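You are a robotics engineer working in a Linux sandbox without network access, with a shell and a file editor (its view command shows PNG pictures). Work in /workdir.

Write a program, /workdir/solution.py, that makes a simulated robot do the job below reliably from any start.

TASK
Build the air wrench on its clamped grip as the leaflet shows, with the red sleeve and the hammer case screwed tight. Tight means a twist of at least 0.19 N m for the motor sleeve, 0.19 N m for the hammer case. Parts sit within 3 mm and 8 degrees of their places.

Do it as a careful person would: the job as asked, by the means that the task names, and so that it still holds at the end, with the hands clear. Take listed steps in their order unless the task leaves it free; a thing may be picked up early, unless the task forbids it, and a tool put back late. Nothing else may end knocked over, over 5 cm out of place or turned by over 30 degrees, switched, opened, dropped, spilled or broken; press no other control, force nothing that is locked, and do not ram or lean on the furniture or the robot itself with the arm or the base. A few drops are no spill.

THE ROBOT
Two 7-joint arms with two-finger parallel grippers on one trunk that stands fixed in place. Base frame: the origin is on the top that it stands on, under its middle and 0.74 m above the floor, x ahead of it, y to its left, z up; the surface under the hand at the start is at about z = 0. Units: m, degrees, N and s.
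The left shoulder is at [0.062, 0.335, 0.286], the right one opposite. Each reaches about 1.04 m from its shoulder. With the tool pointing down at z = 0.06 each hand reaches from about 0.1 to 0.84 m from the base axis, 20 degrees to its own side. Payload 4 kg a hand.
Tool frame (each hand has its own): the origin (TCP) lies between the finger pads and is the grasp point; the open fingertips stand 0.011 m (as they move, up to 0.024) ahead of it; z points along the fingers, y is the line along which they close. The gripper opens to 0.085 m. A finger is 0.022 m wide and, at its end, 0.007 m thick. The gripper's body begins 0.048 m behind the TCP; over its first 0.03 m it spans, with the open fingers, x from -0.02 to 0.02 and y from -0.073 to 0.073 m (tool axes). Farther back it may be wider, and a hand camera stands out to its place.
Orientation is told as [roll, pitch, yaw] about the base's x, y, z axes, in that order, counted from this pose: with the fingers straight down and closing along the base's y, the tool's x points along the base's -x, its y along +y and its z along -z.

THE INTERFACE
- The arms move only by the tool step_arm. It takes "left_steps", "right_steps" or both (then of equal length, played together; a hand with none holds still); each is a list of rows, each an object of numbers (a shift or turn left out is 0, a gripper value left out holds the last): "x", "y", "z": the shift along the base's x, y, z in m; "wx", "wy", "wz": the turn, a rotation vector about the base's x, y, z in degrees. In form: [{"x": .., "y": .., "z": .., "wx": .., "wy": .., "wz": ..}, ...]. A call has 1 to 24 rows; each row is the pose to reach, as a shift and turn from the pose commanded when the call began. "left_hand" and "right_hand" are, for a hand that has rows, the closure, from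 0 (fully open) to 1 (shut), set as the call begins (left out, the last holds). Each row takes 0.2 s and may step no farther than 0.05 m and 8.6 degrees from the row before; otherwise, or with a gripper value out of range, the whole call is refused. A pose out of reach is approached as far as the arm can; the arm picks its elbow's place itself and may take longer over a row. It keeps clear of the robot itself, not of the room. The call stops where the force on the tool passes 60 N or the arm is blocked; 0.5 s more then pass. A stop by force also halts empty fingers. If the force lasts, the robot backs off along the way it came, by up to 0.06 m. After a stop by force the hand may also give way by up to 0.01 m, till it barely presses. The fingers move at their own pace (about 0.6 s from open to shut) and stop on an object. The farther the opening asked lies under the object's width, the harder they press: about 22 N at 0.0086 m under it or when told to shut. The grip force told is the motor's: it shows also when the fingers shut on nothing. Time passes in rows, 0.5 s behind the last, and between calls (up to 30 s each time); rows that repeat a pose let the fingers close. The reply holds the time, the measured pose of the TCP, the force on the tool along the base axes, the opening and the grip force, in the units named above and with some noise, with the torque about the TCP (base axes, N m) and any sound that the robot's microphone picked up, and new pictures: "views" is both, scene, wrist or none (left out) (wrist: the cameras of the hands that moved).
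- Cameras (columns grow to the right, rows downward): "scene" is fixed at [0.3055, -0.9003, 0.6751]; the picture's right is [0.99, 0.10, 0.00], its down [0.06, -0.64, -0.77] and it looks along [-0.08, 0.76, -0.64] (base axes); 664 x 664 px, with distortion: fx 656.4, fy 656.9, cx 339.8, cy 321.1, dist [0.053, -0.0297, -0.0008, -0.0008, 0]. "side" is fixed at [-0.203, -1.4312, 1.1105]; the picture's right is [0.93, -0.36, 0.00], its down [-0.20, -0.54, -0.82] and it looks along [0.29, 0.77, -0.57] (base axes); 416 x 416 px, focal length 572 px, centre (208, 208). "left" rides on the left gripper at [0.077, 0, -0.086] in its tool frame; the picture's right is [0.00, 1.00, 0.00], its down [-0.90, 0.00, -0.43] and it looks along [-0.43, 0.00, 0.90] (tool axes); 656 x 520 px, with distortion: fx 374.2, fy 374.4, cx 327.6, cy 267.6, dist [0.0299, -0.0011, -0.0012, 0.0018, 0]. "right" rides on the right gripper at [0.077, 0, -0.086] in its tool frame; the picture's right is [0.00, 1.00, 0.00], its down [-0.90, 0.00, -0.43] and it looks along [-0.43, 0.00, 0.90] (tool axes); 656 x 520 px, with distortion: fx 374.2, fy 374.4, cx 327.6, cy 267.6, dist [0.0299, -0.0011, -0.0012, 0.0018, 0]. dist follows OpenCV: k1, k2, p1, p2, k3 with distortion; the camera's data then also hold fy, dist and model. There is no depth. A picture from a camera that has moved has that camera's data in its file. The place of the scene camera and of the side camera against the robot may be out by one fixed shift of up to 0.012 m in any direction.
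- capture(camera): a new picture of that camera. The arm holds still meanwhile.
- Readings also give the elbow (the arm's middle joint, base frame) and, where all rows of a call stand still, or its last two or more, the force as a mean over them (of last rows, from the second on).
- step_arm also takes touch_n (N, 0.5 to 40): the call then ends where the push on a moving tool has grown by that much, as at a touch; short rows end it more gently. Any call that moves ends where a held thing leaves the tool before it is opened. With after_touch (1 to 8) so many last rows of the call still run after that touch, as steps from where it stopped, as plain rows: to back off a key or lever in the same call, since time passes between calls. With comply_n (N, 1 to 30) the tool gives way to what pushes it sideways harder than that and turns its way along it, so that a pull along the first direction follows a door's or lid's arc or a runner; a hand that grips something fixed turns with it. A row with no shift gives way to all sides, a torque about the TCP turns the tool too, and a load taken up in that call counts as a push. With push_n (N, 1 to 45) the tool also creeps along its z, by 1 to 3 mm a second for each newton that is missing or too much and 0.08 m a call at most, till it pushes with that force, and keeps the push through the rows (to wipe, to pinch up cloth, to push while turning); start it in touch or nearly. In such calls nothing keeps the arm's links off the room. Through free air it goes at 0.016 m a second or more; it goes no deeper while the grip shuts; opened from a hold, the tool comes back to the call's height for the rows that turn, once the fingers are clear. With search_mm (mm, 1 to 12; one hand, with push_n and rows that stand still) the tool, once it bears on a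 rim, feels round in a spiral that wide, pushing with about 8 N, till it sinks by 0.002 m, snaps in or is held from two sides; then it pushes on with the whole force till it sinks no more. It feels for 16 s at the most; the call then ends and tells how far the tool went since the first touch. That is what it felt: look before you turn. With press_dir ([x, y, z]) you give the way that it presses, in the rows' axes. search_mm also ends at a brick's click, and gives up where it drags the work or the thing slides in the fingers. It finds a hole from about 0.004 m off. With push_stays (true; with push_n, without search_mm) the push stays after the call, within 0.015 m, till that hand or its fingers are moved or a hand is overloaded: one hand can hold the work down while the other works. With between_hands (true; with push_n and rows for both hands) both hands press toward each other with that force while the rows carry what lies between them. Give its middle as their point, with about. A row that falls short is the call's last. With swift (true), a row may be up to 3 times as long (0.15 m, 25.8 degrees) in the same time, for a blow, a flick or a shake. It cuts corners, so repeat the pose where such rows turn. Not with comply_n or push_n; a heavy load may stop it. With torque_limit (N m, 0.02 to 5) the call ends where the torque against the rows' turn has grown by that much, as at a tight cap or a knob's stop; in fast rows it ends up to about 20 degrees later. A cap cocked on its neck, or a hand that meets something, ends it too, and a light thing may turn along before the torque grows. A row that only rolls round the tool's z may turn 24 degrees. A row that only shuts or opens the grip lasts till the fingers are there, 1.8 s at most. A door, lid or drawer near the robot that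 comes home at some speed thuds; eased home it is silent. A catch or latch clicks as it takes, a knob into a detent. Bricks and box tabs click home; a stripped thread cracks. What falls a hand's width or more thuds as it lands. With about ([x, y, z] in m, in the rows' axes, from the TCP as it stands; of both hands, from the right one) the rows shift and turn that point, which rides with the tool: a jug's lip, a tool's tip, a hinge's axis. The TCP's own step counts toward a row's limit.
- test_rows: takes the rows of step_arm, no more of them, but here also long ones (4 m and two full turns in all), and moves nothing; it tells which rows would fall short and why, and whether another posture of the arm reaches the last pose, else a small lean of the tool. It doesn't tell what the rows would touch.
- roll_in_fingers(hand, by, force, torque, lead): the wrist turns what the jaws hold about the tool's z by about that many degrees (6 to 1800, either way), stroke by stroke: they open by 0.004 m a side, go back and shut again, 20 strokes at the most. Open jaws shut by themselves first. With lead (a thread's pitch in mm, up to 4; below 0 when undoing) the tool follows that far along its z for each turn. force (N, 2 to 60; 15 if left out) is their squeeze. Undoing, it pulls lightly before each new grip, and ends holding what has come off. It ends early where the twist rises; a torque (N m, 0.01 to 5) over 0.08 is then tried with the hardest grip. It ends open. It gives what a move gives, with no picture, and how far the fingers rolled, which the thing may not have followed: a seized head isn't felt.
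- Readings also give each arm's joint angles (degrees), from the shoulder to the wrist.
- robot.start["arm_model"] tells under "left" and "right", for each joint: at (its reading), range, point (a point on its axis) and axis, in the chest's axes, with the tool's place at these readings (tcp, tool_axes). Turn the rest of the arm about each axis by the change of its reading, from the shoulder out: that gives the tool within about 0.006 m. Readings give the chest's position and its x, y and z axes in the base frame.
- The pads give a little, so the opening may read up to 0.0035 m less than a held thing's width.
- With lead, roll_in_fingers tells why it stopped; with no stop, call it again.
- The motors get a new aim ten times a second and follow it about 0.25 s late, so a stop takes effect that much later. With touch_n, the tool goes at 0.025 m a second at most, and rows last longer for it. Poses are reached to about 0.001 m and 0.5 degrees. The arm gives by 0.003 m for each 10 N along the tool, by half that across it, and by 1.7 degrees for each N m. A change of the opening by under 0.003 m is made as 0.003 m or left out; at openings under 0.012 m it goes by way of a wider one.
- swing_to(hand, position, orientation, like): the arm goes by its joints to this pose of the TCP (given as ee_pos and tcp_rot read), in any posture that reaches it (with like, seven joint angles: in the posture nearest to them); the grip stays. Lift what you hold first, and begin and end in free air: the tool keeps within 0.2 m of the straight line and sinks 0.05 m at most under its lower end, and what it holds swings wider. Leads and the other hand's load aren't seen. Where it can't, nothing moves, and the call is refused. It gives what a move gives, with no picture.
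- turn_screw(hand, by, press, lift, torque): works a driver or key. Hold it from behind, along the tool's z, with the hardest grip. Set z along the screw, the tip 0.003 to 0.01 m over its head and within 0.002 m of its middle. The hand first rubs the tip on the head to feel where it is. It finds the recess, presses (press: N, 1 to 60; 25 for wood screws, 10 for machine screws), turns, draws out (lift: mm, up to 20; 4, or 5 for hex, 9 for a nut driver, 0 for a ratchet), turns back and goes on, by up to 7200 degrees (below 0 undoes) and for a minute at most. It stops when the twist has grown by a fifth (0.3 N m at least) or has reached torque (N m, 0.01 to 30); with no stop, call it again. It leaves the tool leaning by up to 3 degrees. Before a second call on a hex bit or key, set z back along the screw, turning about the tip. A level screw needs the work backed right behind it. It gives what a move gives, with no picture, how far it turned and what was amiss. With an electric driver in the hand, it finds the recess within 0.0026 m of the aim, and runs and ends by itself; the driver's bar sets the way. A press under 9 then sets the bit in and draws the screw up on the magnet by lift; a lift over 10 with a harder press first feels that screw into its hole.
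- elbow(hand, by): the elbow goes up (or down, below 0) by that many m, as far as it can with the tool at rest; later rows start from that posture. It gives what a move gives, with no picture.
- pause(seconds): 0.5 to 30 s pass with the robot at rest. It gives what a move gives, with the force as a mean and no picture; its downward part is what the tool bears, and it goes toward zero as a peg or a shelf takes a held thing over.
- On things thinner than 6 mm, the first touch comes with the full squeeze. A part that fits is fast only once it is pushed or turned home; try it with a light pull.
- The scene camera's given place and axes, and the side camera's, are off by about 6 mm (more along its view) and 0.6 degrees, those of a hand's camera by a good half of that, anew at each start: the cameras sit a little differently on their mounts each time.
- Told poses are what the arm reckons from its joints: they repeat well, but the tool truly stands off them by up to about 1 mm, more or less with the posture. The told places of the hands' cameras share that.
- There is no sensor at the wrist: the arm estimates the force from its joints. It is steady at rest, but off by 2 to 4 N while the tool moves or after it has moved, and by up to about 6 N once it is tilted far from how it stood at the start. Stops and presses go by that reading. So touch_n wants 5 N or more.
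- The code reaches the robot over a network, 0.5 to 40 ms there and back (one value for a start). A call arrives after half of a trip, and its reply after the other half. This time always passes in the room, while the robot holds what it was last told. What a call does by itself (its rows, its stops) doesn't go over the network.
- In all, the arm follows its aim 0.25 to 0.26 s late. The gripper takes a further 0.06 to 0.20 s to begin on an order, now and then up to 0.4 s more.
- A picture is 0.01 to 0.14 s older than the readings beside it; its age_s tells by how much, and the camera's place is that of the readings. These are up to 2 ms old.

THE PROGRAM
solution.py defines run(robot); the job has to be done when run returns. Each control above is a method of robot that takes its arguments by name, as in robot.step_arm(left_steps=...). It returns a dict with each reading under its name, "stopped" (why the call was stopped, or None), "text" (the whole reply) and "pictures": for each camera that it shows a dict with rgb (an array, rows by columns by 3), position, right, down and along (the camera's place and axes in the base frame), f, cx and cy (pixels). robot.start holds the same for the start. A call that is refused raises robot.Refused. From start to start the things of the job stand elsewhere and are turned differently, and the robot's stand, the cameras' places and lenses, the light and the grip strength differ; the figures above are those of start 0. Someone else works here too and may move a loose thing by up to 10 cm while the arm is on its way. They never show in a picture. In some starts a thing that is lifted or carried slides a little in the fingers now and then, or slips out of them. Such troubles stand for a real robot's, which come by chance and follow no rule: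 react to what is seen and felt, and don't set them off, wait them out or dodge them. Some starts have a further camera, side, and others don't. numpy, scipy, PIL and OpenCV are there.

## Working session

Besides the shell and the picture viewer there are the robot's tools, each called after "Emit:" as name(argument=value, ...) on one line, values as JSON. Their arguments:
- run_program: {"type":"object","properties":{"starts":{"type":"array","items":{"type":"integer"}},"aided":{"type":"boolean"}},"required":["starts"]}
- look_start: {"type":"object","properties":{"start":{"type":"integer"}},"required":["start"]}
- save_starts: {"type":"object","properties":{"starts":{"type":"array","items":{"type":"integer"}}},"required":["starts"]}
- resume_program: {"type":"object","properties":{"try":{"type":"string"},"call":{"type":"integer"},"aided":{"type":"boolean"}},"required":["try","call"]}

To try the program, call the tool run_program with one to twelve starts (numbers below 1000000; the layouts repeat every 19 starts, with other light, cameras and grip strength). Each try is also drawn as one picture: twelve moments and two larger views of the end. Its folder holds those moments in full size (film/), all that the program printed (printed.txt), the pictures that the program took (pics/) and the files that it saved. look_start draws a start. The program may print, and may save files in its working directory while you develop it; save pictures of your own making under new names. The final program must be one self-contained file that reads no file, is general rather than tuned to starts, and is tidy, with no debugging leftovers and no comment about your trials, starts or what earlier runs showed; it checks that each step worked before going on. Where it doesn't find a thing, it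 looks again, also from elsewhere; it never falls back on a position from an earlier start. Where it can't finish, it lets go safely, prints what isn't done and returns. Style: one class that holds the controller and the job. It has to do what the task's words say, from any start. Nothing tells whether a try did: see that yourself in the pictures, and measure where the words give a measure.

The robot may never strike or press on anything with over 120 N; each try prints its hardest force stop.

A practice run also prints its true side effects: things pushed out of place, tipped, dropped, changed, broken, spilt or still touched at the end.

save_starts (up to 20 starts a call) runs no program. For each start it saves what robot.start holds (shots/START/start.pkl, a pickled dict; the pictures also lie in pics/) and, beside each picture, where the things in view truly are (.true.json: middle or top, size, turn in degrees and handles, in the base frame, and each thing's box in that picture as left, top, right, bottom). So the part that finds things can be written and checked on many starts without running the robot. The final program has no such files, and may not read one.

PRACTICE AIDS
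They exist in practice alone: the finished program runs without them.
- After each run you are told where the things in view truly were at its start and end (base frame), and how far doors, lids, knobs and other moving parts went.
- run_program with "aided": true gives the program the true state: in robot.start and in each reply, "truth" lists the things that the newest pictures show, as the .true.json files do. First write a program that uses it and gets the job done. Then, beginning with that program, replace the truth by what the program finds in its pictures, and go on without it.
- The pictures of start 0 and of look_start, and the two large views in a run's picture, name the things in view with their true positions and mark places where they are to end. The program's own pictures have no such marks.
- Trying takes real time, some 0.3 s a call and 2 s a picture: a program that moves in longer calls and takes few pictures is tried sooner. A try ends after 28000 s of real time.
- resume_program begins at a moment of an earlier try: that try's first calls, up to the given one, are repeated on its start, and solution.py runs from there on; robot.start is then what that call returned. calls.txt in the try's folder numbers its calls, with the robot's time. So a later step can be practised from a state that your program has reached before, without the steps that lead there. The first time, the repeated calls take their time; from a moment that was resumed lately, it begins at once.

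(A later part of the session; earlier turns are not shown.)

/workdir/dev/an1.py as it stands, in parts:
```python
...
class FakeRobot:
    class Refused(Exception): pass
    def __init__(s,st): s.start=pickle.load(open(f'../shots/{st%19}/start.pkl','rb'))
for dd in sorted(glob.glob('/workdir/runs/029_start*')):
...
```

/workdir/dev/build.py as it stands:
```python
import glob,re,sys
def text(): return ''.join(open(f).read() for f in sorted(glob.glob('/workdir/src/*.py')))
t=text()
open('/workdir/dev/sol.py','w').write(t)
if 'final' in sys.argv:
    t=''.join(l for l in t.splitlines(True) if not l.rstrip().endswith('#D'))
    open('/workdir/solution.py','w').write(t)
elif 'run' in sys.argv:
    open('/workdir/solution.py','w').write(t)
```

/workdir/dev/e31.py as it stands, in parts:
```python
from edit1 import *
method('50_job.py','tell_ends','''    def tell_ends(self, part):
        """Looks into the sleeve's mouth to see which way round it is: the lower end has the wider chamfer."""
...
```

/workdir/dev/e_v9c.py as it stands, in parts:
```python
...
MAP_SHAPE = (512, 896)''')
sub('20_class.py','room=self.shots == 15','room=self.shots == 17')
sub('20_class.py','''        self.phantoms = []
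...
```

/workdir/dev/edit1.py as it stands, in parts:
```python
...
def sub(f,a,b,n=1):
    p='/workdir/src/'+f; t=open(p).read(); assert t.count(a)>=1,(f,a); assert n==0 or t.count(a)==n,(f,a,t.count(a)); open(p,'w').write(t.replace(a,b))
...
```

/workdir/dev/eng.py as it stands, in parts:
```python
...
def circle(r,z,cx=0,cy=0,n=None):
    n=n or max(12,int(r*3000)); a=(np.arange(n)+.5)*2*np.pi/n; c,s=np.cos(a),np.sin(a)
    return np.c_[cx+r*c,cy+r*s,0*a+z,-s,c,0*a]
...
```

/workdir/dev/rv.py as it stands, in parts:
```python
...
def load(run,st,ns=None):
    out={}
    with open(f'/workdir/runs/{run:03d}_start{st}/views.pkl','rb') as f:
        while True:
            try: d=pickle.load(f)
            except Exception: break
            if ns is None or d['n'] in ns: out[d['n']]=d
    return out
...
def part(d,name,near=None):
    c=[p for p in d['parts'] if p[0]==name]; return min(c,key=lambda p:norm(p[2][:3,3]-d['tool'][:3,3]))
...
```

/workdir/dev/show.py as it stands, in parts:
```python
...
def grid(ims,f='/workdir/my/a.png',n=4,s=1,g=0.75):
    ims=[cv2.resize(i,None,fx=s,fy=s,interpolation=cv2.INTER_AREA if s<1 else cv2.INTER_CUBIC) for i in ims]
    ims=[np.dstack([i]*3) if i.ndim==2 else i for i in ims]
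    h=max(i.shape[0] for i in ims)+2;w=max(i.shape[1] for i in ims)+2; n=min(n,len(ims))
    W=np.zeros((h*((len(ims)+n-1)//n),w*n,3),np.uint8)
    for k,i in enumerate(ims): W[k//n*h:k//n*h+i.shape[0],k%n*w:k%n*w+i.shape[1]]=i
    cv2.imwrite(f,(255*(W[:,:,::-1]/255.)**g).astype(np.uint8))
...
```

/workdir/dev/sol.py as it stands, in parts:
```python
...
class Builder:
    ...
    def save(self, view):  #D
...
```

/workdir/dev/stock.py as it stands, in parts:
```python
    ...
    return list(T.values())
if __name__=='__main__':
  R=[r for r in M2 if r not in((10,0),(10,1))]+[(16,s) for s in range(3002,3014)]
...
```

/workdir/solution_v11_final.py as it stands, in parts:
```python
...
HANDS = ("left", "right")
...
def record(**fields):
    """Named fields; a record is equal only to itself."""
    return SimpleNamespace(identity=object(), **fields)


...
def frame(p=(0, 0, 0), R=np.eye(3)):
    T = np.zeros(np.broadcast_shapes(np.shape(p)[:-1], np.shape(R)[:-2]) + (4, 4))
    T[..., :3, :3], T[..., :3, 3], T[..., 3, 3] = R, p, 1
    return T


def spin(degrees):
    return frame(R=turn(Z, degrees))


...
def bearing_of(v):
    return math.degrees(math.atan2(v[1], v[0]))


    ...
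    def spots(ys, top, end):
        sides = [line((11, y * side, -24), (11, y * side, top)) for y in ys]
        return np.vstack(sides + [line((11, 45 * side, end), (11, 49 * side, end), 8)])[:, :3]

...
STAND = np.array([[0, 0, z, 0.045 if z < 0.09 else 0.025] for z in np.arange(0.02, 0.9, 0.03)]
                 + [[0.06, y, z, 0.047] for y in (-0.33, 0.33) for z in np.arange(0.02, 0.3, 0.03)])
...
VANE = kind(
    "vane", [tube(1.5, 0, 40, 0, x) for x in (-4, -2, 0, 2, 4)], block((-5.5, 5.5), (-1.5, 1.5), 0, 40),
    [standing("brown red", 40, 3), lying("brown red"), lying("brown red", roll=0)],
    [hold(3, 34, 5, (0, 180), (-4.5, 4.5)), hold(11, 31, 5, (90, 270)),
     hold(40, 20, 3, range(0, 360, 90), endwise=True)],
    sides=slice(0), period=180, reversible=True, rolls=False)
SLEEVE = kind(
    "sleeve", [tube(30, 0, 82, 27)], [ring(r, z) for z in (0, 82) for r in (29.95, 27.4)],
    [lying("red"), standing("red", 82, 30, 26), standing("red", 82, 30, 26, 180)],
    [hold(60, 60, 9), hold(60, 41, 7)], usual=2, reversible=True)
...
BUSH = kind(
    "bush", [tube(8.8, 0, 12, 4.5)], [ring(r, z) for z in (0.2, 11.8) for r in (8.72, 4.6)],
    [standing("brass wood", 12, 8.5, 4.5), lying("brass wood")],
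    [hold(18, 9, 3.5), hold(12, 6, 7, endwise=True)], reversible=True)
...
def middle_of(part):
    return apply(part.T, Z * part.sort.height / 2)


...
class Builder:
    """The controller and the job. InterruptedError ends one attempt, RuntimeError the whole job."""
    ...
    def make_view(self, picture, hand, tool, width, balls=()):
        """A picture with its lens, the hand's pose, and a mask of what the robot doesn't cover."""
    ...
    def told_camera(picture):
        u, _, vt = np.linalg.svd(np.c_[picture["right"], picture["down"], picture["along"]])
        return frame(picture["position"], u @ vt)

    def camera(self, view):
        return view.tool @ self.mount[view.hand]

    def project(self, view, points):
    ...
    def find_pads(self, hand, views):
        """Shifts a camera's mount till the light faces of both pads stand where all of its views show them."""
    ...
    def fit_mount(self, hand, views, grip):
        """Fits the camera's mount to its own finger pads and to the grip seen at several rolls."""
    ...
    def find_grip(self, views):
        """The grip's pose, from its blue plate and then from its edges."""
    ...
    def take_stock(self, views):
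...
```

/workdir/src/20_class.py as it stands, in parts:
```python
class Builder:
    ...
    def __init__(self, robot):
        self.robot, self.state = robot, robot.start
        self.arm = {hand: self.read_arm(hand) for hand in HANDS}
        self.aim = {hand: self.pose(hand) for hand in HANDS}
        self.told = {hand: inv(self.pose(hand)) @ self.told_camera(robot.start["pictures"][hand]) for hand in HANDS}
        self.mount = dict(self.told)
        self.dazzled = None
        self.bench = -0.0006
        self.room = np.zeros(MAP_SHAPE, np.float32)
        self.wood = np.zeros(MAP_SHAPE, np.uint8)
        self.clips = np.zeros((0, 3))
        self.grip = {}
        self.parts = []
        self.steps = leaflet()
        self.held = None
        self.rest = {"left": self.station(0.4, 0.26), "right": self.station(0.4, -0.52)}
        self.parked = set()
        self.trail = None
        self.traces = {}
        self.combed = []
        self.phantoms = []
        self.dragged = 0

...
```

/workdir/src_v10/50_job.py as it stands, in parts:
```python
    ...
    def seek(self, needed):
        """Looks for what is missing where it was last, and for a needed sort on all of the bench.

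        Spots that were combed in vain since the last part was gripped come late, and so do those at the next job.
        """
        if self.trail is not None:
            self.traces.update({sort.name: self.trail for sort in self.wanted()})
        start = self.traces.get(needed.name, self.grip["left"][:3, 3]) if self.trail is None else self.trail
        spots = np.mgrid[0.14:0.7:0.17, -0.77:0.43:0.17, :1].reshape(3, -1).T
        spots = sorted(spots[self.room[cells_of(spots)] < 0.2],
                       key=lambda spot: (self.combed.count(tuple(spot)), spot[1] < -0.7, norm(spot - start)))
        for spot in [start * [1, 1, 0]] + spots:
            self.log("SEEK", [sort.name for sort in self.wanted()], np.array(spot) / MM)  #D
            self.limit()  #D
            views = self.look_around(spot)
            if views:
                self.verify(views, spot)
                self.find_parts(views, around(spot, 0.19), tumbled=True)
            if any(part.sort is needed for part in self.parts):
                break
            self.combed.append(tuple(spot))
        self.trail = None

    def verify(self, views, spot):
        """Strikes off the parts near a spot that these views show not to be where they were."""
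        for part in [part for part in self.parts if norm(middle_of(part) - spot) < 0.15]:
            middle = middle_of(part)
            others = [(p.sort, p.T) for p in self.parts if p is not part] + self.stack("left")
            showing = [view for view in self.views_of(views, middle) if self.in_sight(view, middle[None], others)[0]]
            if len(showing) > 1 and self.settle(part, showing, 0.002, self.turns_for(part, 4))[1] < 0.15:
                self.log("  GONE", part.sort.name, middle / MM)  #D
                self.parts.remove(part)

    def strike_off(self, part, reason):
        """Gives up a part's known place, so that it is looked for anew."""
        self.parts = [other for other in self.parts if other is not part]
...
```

```bash
cd /workdir/dev; cat stock.py | head -50; cat > rp.py <<'E'
from rv import *
import glob,re,json
from PIL import Image
class FakeRobot:
    class Refused(Exception): pass
    def __init__(s,st): s.start=pickle.load(open(f'../shots/{st%19}/start.pkl','rb'))
def pic(f):
    j=json.load(open(f[:-3]+'json')); j['rgb']=np.array(Image.open(f).convert('RGB')); return j
def replay(run,st):
    d=f'/workdir/runs/{run:03d}_start{st}/pics/'
    fs=sorted([f for f in glob.glob(d+'*.png') if '/000_' not in f],key=lambda f:int(re.findall(r'(\d+)_\w+.png',f)[0]))
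    b=Builder(FakeRobot(st)); b.log=lambda *a:print(*a)
    def V(i,width=0.085):
        h=fs[i].split('_')[-1][:-4]; p=pic(fs[i]); return b.make_view(p,h,b.told_camera(p)@inv(b.told[h]),width,STAND)
    views=[V(i) for i in range(10)]
    b.find_pads('left',views[:4]); b.find_pads('right',views[6:10])
    grip=b.find_grip(views); b.grip={h:grip for h in HANDS}; b.take_stock(views)
    show(b)
    for h,k in (('right',10),('left',13)):
        g,res=b.fit_mount(h,[V(i) for i in range(k,k+3)],grip); b.grip[h]=frame(g[:3,3])@spin(bearing_of(g[:3,0])); print(h,res,g[:3,3])
    b.take_stock(views); show(b)
    return b,V,views
def show(b):
    print(' | '.join('%s %s %.2f/%.2f'%(p.sort.name,np.round(middle_of(p)*1e3),p.score,p.merit) for p in b.parts if p.sort is not VANE))
if __name__=='__main__':
    b,V,views=replay(30,5036)
    grid([v.soft for v in views[:6]],n=3,s=1)
E
timeout 300 python3 rp.py; grep -n "def grid" -A8 *.py | head -14
```

```text
from colstat import *
import time
NM={'sealed bearing':'bearing','bronze end plate':'bronze plate','alloy end plate':'alloy plate','vane rotor':'rotor','motor cylinder':'cylinder','hammer cage':'cage','cam bush':'bush','hammer pin':'pin','cam spring':'spring','drive anvil':'anvil','motor sleeve':'sleeve','vane':'vane'}
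M2=pickle.load(open('mounts2.pkl','rb'))
def mounts(run,st):
    if (run,st) in M2: return M2[run,st]
    d=load(run,st,[15])[15]; return {h:(d['mount'][h],d['grip'][h]) for h in HANDS}
def builder(run,st,d=None):
    b=mk(); b.dazzled=None; m=mounts(run,st); b.mount={h:m[h][0] for h in HANDS}; b.grip={h:frame(m[h][1][:3,3])@spin(bearing_of(m[h][1][:3,0])) for h in HANDS}
    b.bench=-.0006; b.parts=[]; b.steps=leaflet(); b.held=None; b.trail=None; b.phantoms=[]; b.traces={}; b.rest={}; b.parked=set(); b.log=lambda *w:None; b.state={'time':0}
    b.room=np.zeros(MAP_SHAPE,np.float32); b.wood=np.zeros(MAP_SHAPE,np.uint8); return b
def mview(b,d):
    d=dict(d); d['mount']=b.mount; return view(d)[1]
def stock(run,st):
    D=load(run,st,range(1,15)); b=builder(run,st); V=[mview(b,D[n]) for n in range(1,9)]; b.take_stock(V); return b,V,D
def alltruth(st,D):
    T={}
    for t in truth_of(st)+[t for n in range(1,9) for t in D[n].get('truth') or []]: T[t['name'],round(t['centre'][0],2),round(t['centre'][1],2)]=t
    return list(T.values())
if __name__=='__main__':
  R=[r for r in M2 if r not in((10,0),(10,1))]+[(16,s) for s in range(3002,3014)]
  if sys.argv[1:] in(['a'],['b']): R=R[sys.argv[1]=='b'::2]
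  elif len(sys.argv)>1: R=[r for r in R if str(r[1]) in sys.argv[1:]]
  for run,st in R:
    t0=time.time(); b,V,D=stock(run,st); truth=alltruth(st,D)
    o='%d %d %.0fs miss %s'%(run,st,time.time()-t0,[k.name for k in b.wanted()])
    for p in b.parts:
        m=middle_of(p); c=[t for t in truth if NM.get(t['name'])==p.sort.name]
        if not c: 
            if p.score<.3: o+=' %s?%d'%(p.sort.name[:4],p.score*100)
            continue
        t=min(c,key=lambda t:norm(m[:2]-t['centre'][:2])); d=norm(m[:2]-t['centre'][:2])
        yaw=wrap(bearing_of(p.T[:3,0])-t['yaw'],180) if p.sort is VANE else 0
        if d>.003 or abs(yaw)>12 or p.score<.24: o+=' | %s %d/%d d%.0f y%.0f'%(p.sort.name[:4],p.score*100,p.merit*100,d*1e3,yaw)
    print(o)
stock []
sleeve [ 309. -532.   29.] 0.58/0.68 | bronze plate [207.  66.   5.] 0.46/0.54 | case [ 177. -343.   28.] 0.40/0.76 | rotor [360. -26.  40.] 0.36/0.84 | cylinder [187. 184.  19.] 0.41/0.82 | cage [ 404. -192.   21.] 0.38/0.76 | alloy plate [ 239. -216.    5.] 0.42/0.67 | anvil [ 335. -306.   12.] 0.36/0.83 | bearing [459. 148.   4.] 0.43/0.86 | bearing [511. 297.   4.] 0.41/0.89 | bush [164. -29.   5.] 0.47/0.77 | spring [495. -57.   8.] 0.36/0.68 | pin [ 378. -452.   14.] 0.50/0.92 | pin [ 646. -423.   14.] 0.25/0.93
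right 0.22005275636911392 [ 0.3  -0.13  0.  ]
left 0.3873635604977608 [ 0.3  -0.12  0.  ]
stock []
sleeve [ 312. -532.   29.] 0.60/0.69 | bronze plate [208.  64.   5.] 0.49/0.57 | case [ 180. -344.   28.] 0.43/0.76 | rotor [359. -28.  40.] 0.36/0.80 | cylinder [185. 182.  19.] 0.37/0.79 | cage [ 406. -192.   21.] 0.47/0.82 | alloy plate [ 242. -216.    5.] 0.55/0.68 | anvil [ 337. -307.   12.] 0.35/0.80 | bearing [457. 145.   4.] 0.41/0.84 | bearing [509. 295.   4.] 0.38/0.86 | bush [163. -31.   5.] 0.46/0.82 | spring [496. -59.   8.] 0.34/0.77 | pin [ 381. -452.   14.] 0.48/0.97 | pin [ 648. -425.   14.] 0.30/0.96
show.py:2:def grid(ims,f='/workdir/my/a.png',n=4,s=1,g=0.75):
show.py-3-    ims=[cv2.resize(i,None,fx=s,fy=s,interpolation=cv2.INTER_AREA if s<1 else cv2.INTER_CUBIC) for i in ims]
show.py-4-    ims=[np.dstack([i]*3) if i.ndim==2 else i for i in ims]
show.py-5-    h=max(i.shape[0] for i in ims)+2;w=max(i.shape[1] for i in ims)+2; n=min(n,len(ims))
show.py-6-    W=np.zeros((h*((len(ims)+n-1)//n),w*n,3),np.uint8)
show.py-7-    for k,i in enumerate(ims): W[k//n*h:k//n*h+i.shape[0],k%n*w:k%n*w+i.shape[1]]=i
show.py-8-    cv2.imwrite(f,(255*(W[:,:,::-1]/255.)**g).astype(np.uint8))
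show.py-9-if __name__=='__main__':
show.py-10-    d=pickle.load(open(f'../runs/009_start{sys.argv[1]}/views.pkl','rb'))
```

```bash
cd /workdir/dev; cat > rp2.py <<'E'
from rp import *
from PIL import ImageDraw
b,V,views=replay(30,5036)
vs=[V(i) for i in range(65,77)]
for k,v in enumerate(vs):
    C=b.camera(v); print(66+k,v.hand,np.round((C[:3,3]-C[:3,2]*C[2,3]/C[2,2])*1e3), b.project(v,np.array([.163,-.031,.006])))
    u=b.project(v,np.array([.163,-.031,.006])).clip(-99,999).astype(int); im=v.soft.copy(); cv2.circle(im,tuple(map(int,u)),25,(255,255,0),1); v.show=im
grid([v.show for v in vs],n=4,s=.7)
E
timeout 300 python3 rp2.py | tail -12
```

```text
66 right [ 284. -521.    0.] [1369.95  285.47]
67 right [ 364. -523.    0.] [-195.91  645.54]
68 right [ 63. 152.  -0.] [554.91 214.65]
69 right [250.  21.   0.] [258.44 386.02]
70 right [232. -10.   0.] [271.34 324.94]
71 right [298.   0.   0.] [167.02 179.76]
72 right [208.  52.   0.] [436.13 293.75]
73 left [201. -10.   0.] [355.76 211.8 ]
74 left [250.  40.   0.] [324.64 472.2 ]
75 left [ 132. -183.    0.] [255.14 239.74]
76 left [248.  61.   0.] [539.   215.69]
77 left [274. -73.   0.] [407.79 358.25]
```

View /workdir/my/a.png

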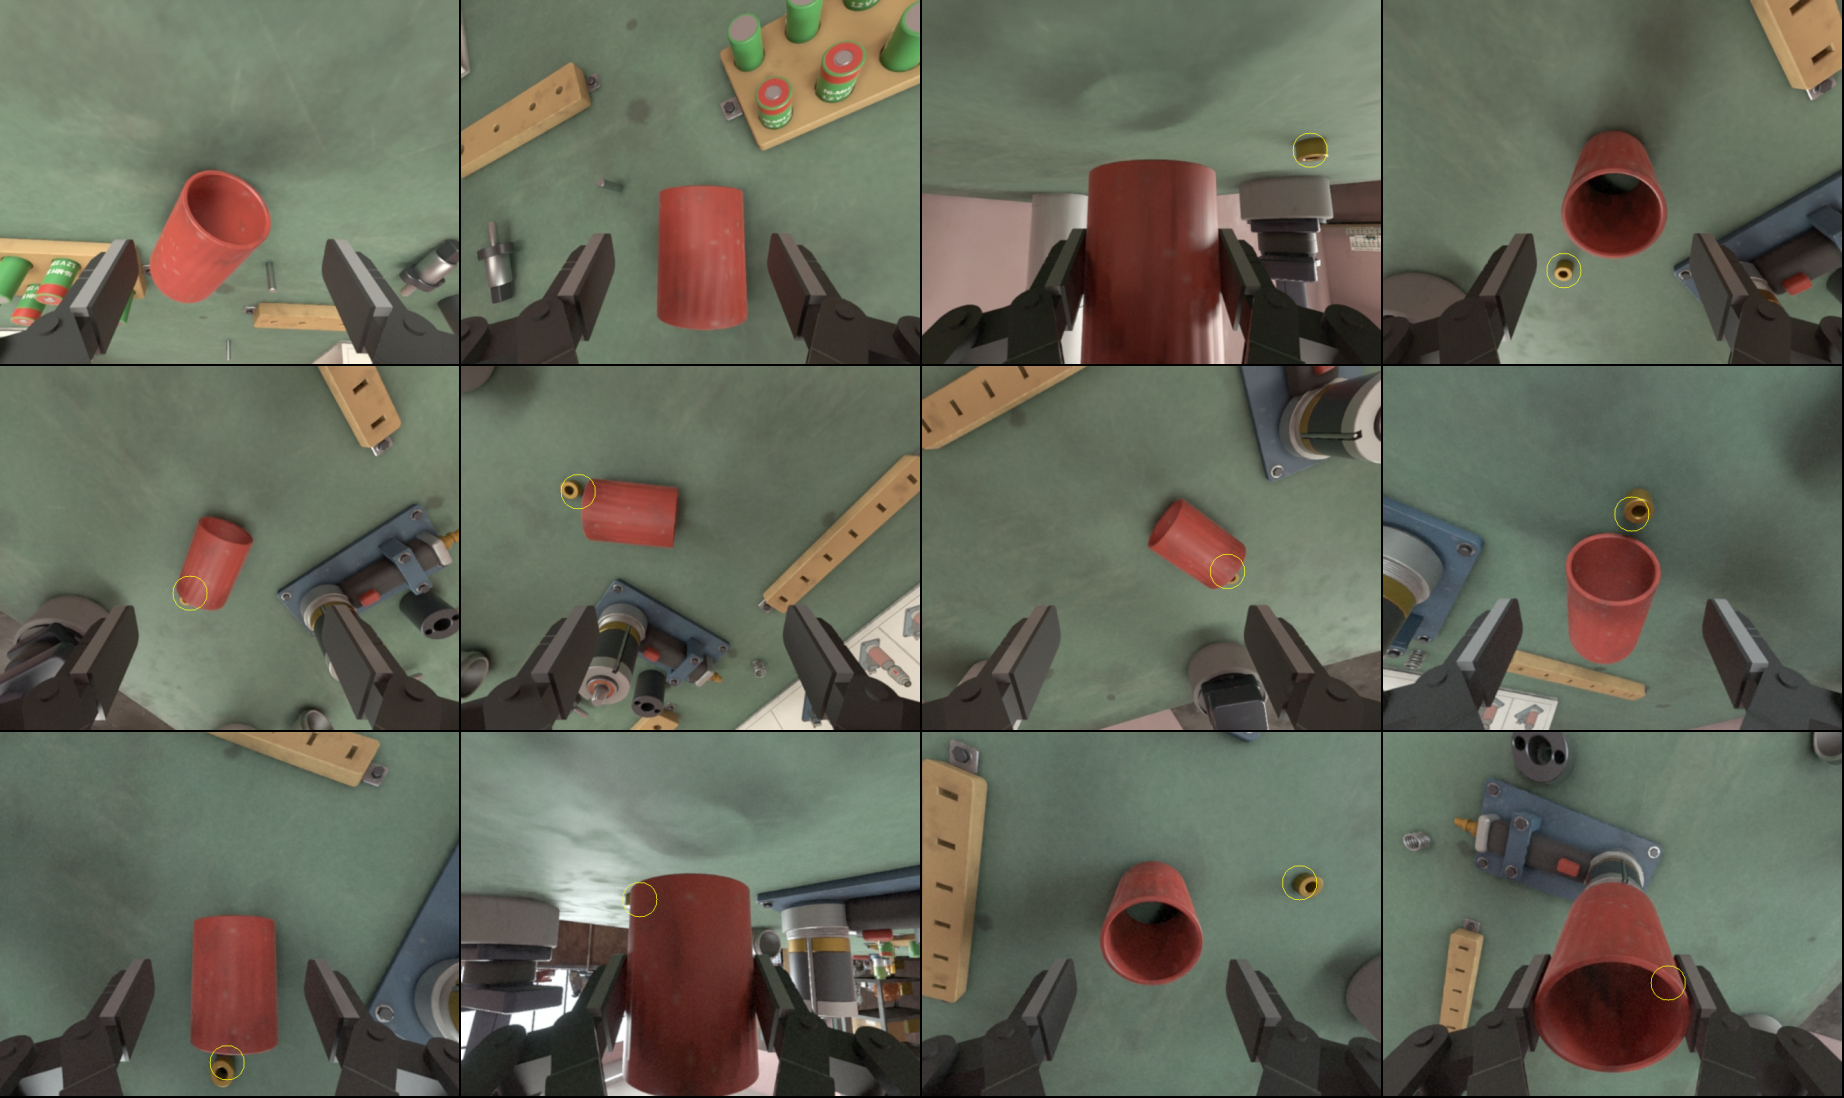

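```bash
cd /workdir/dev; cat > mm.py <<'E'
import sys,glob,json,re,numpy as np
from PIL import Image, ImageDraw
def sheet(run,st,sel,out,w=246,n=8):
    d=f'/workdir/runs/{run:03d}_start{st}/'
    fs=sorted([f for f in glob.glob(d+'pics/*.png') if '/000_' not in f],key=lambda f:int(re.findall(r'(\d+)_\w+.png',f)[0]))
    ts=[l.split()[1] for l in open(d+'calls.txt') if 'capture' in l]; h=int(w*520/656); sel=[i for i in sel if i<len(fs)]
    M=Image.new('RGB',(w*n,h*((len(sel)+n-1)//n)))
    for k,i in enumerate(sel):
        f=fs[i]; j=json.load(open(f[:-3]+'json')); p=np.array(j['position']); a=np.array(j['along']); hit=p-a*p[2]/a[2]
        im=Image.open(f).convert('RGB').resize((w,h)); ImageDraw.Draw(im).text((3,3),f"{i+1} {f.split('_')[-1][0]} {ts[i]} ({hit[0]:.2f},{hit[1]:.2f}) z{p[2]:.2f}",fill='yellow'); M.paste(im,(k%n*w,k//n*h))
    M.save(out)
if __name__=='__main__':
    a=sys.argv; sheet(int(a[1]),int(a[2]),range(int(a[3])-1,int(a[4])),a[5])
E
python3 mm.py 30 5041 27 66 /tmp/m1.png; python3 mm.py 30 5037 63 78 /tmp/m2.png
```

```text
(no output)
```

View /tmp/m1.png

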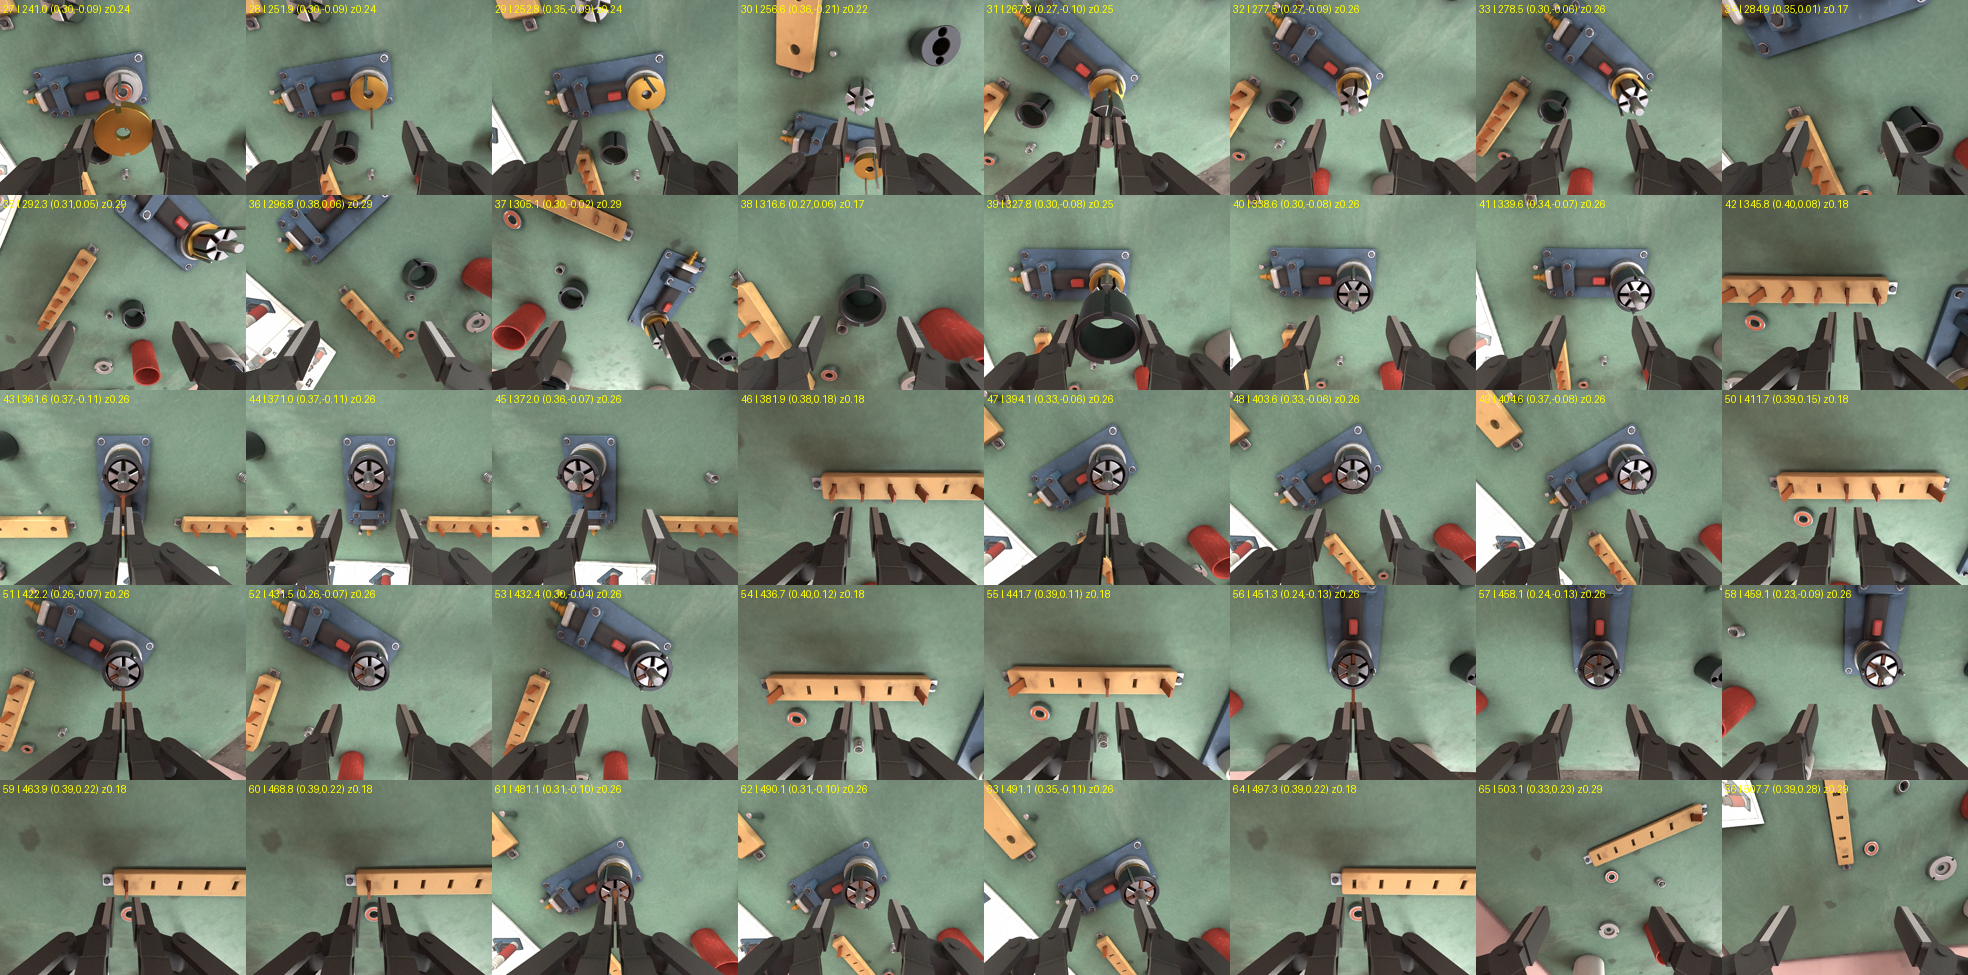

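View /tmp/m2.png

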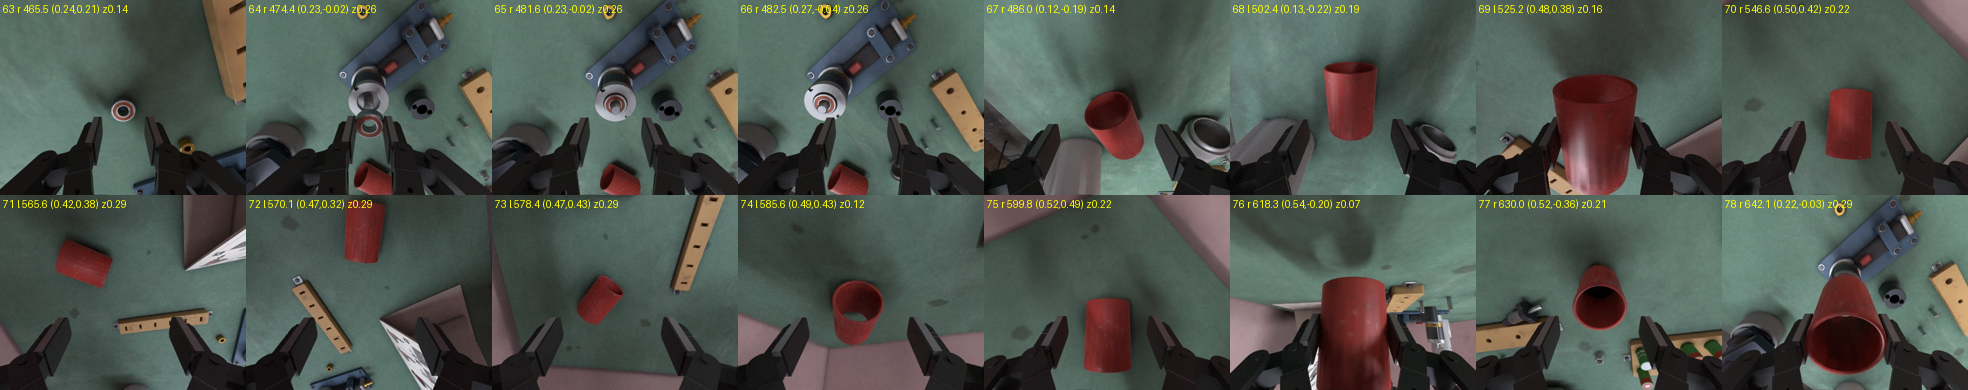

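```bash
cd /workdir/dev; cp -r ../src ../src_v11; cat > e_v12.py <<'E'
from edit1 import *
sub('20_class.py','''        self.traces = {}
''','''        self.traces = {}
        self.vacated = {}
''')
sub('50_job.py','''        for spot in [start * [1, 1, 0]] + spots:''','''        for spot in self.vacated.pop(needed.name, []) + [start * [1, 1, 0]] + spots:''')
sub('50_job.py','''        """Strikes off the parts near a spot that these views show not to be where they were."""''',
'''        """Strikes off the parts near a spot that these views show not to be where they were.

        Such a part may only be hidden by the missing one, so the next search for it begins at its old place.
        """''')
sub('50_job.py','''                self.parts.remove(part)

    def strike_off''','''                self.parts.remove(part)
                self.vacated[part.sort.name] = [middle * [1, 1, 0]]

    def strike_off''')
sub('50_job.py','''        self.combed = []
        self.held = record(''','''        self.combed = []
        self.vacated.pop(sort.name, None)
        self.held = record(''')
E
python3 e_v12.py; cd ..; python3 dev/build.py; diff -r src src_v11; cd dev; cat > rp3.py <<'E'
from rp import *
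b,V,views=replay(30,5036)
keep=('sleeve','case','cage','anvil','bush','spring','pin')
for s in b.steps[:12]: s.done=True
print([s.sort.name for s in b.steps if s.done])
b.parts=[p for p in b.parts if p.sort.name in keep and p.sort is not SLEEVE]
sets=iter([[69,70,71],[128,129,130]]); spots=[]
def la(spot): spots.append(spot); print('look around',np.round(spot*1e3)); return [V(i) for i in next(sets)]
b.look_around=la; b.limit=lambda:None
b.trail=np.array([.24,.04,.05]); b.seek(SLEEVE); show(b); print(b.vacated)
b.steps[12].done=True; b.parts=[p for p in b.parts if p.sort is not SLEEVE]
for p in [p for p in b.parts if p.sort is BUSH]:
    try: b.strike_off(p,'x')
    except InterruptedError: pass
b.seek(BUSH); show(b); print(b.vacated)
E
timeout 300 python3 rp3.py | tail -16; timeout 200 python3 dry.py 0 | tail -2
```

```text
diff -r src/20_class.py src_v11/20_class.py
25d24
<         self.vacated = {}
diff -r src/50_job.py src_v11/50_job.py
124c124
<         for spot in self.vacated.pop(needed.name, []) + [start * [1, 1, 0]] + spots:
---
>         for spot in [start * [1, 1, 0]] + spots:
137,140c137
<         """Strikes off the parts near a spot that these views show not to be where they were.
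< 
<         Such a part may only be hidden by the missing one, so the next search for it begins at its old place.
<         """
---
>         """Strikes off the parts near a spot that these views show not to be where they were."""
148d144
<                 self.vacated[part.sort.name] = [middle * [1, 1, 0]]
220d215
<         self.vacated.pop(sort.name, None)
left 0.3873635604977608 [ 0.3  -0.12  0.  ]
stock []
sleeve [ 312. -532.   29.] 0.60/0.69 | bronze plate [208.  64.   5.] 0.49/0.57 | case [ 180. -344.   28.] 0.43/0.76 | rotor [359. -28.  40.] 0.36/0.80 | cylinder [185. 182.  19.] 0.37/0.79 | cage [ 406. -192.   21.] 0.47/0.82 | alloy plate [ 242. -216.    5.] 0.55/0.68 | anvil [ 337. -307.   12.] 0.35/0.80 | bearing [457. 145.   4.] 0.41/0.84 | bearing [509. 295.   4.] 0.38/0.86 | bush [163. -31.   5.] 0.46/0.82 | spring [496. -59.   8.] 0.34/0.77 | pin [ 381. -452.   14.] 0.48/0.97 | pin [ 648. -425.   14.] 0.30/0.96
['bearing', 'bronze plate', 'rotor', 'cylinder', 'vane', 'vane', 'vane', 'vane', 'vane', 'vane', 'alloy plate', 'bearing']
SEEK ['sleeve'] [240.  40.   0.]
look around [240.  40.   0.]
  GONE bush [163.05 -31.32   5.4 ]
  FOUND sleeve 0.5702099737532809 0.6880645 [218.42   0.82  29.39] 89.99999999999999
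  FOUND bush 0.28824521934758157 0.68145096 [428.22  31.24   9.86] 67.7026236866958
case [ 180. -344.   28.] 0.43/0.76 | cage [ 406. -192.   21.] 0.47/0.82 | anvil [ 337. -307.   12.] 0.35/0.80 | spring [496. -59.   8.] 0.34/0.77 | pin [ 381. -452.   14.] 0.48/0.97 | pin [ 648. -425.   14.] 0.30/0.96 | sleeve [218.   1.  29.] 0.57/0.69 | bush [428.  31.  10.] 0.29/0.68
{'bush': [array([ 0.16, -0.03,  0.  ])]}
SEEK ['bush'] [163.05 -31.32   0.  ]
look around [163. -31.   0.]
  FOUND bush 0.5452305103083488 0.79733133 [156.06 -34.34   5.4 ] 0.0
case [ 180. -344.   28.] 0.43/0.76 | cage [ 406. -192.   21.] 0.47/0.82 | anvil [ 337. -307.   12.] 0.35/0.80 | spring [496. -59.   8.] 0.34/0.77 | pin [ 381. -452.   14.] 0.48/0.97 | pin [ 648. -425.   14.] 0.30/0.96 | bush [156. -34.   5.] 0.55/0.80
{}
0 True 92 looks 14s ['  watch 6.29137799286998']
[3, 3, 3, 3, 3]
```

```bash
cd /workdir; python3 dev/build.py final; python3 dev/lint.py | tail -3; grep -c "#D" solution.py; awk 'length>120' solution.py | wc -l; grep -n "open(\|pickle\|import os\|getcwd\|self.log" solution.py; cp solution.py solution_v12_final.py; diff solution.py solution_v11_final.py | wc -l
```

```text
unused globals ['run']
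unused methods {'__init__'}
stored not loaded set() loaded not stored set()
0
0
17
```

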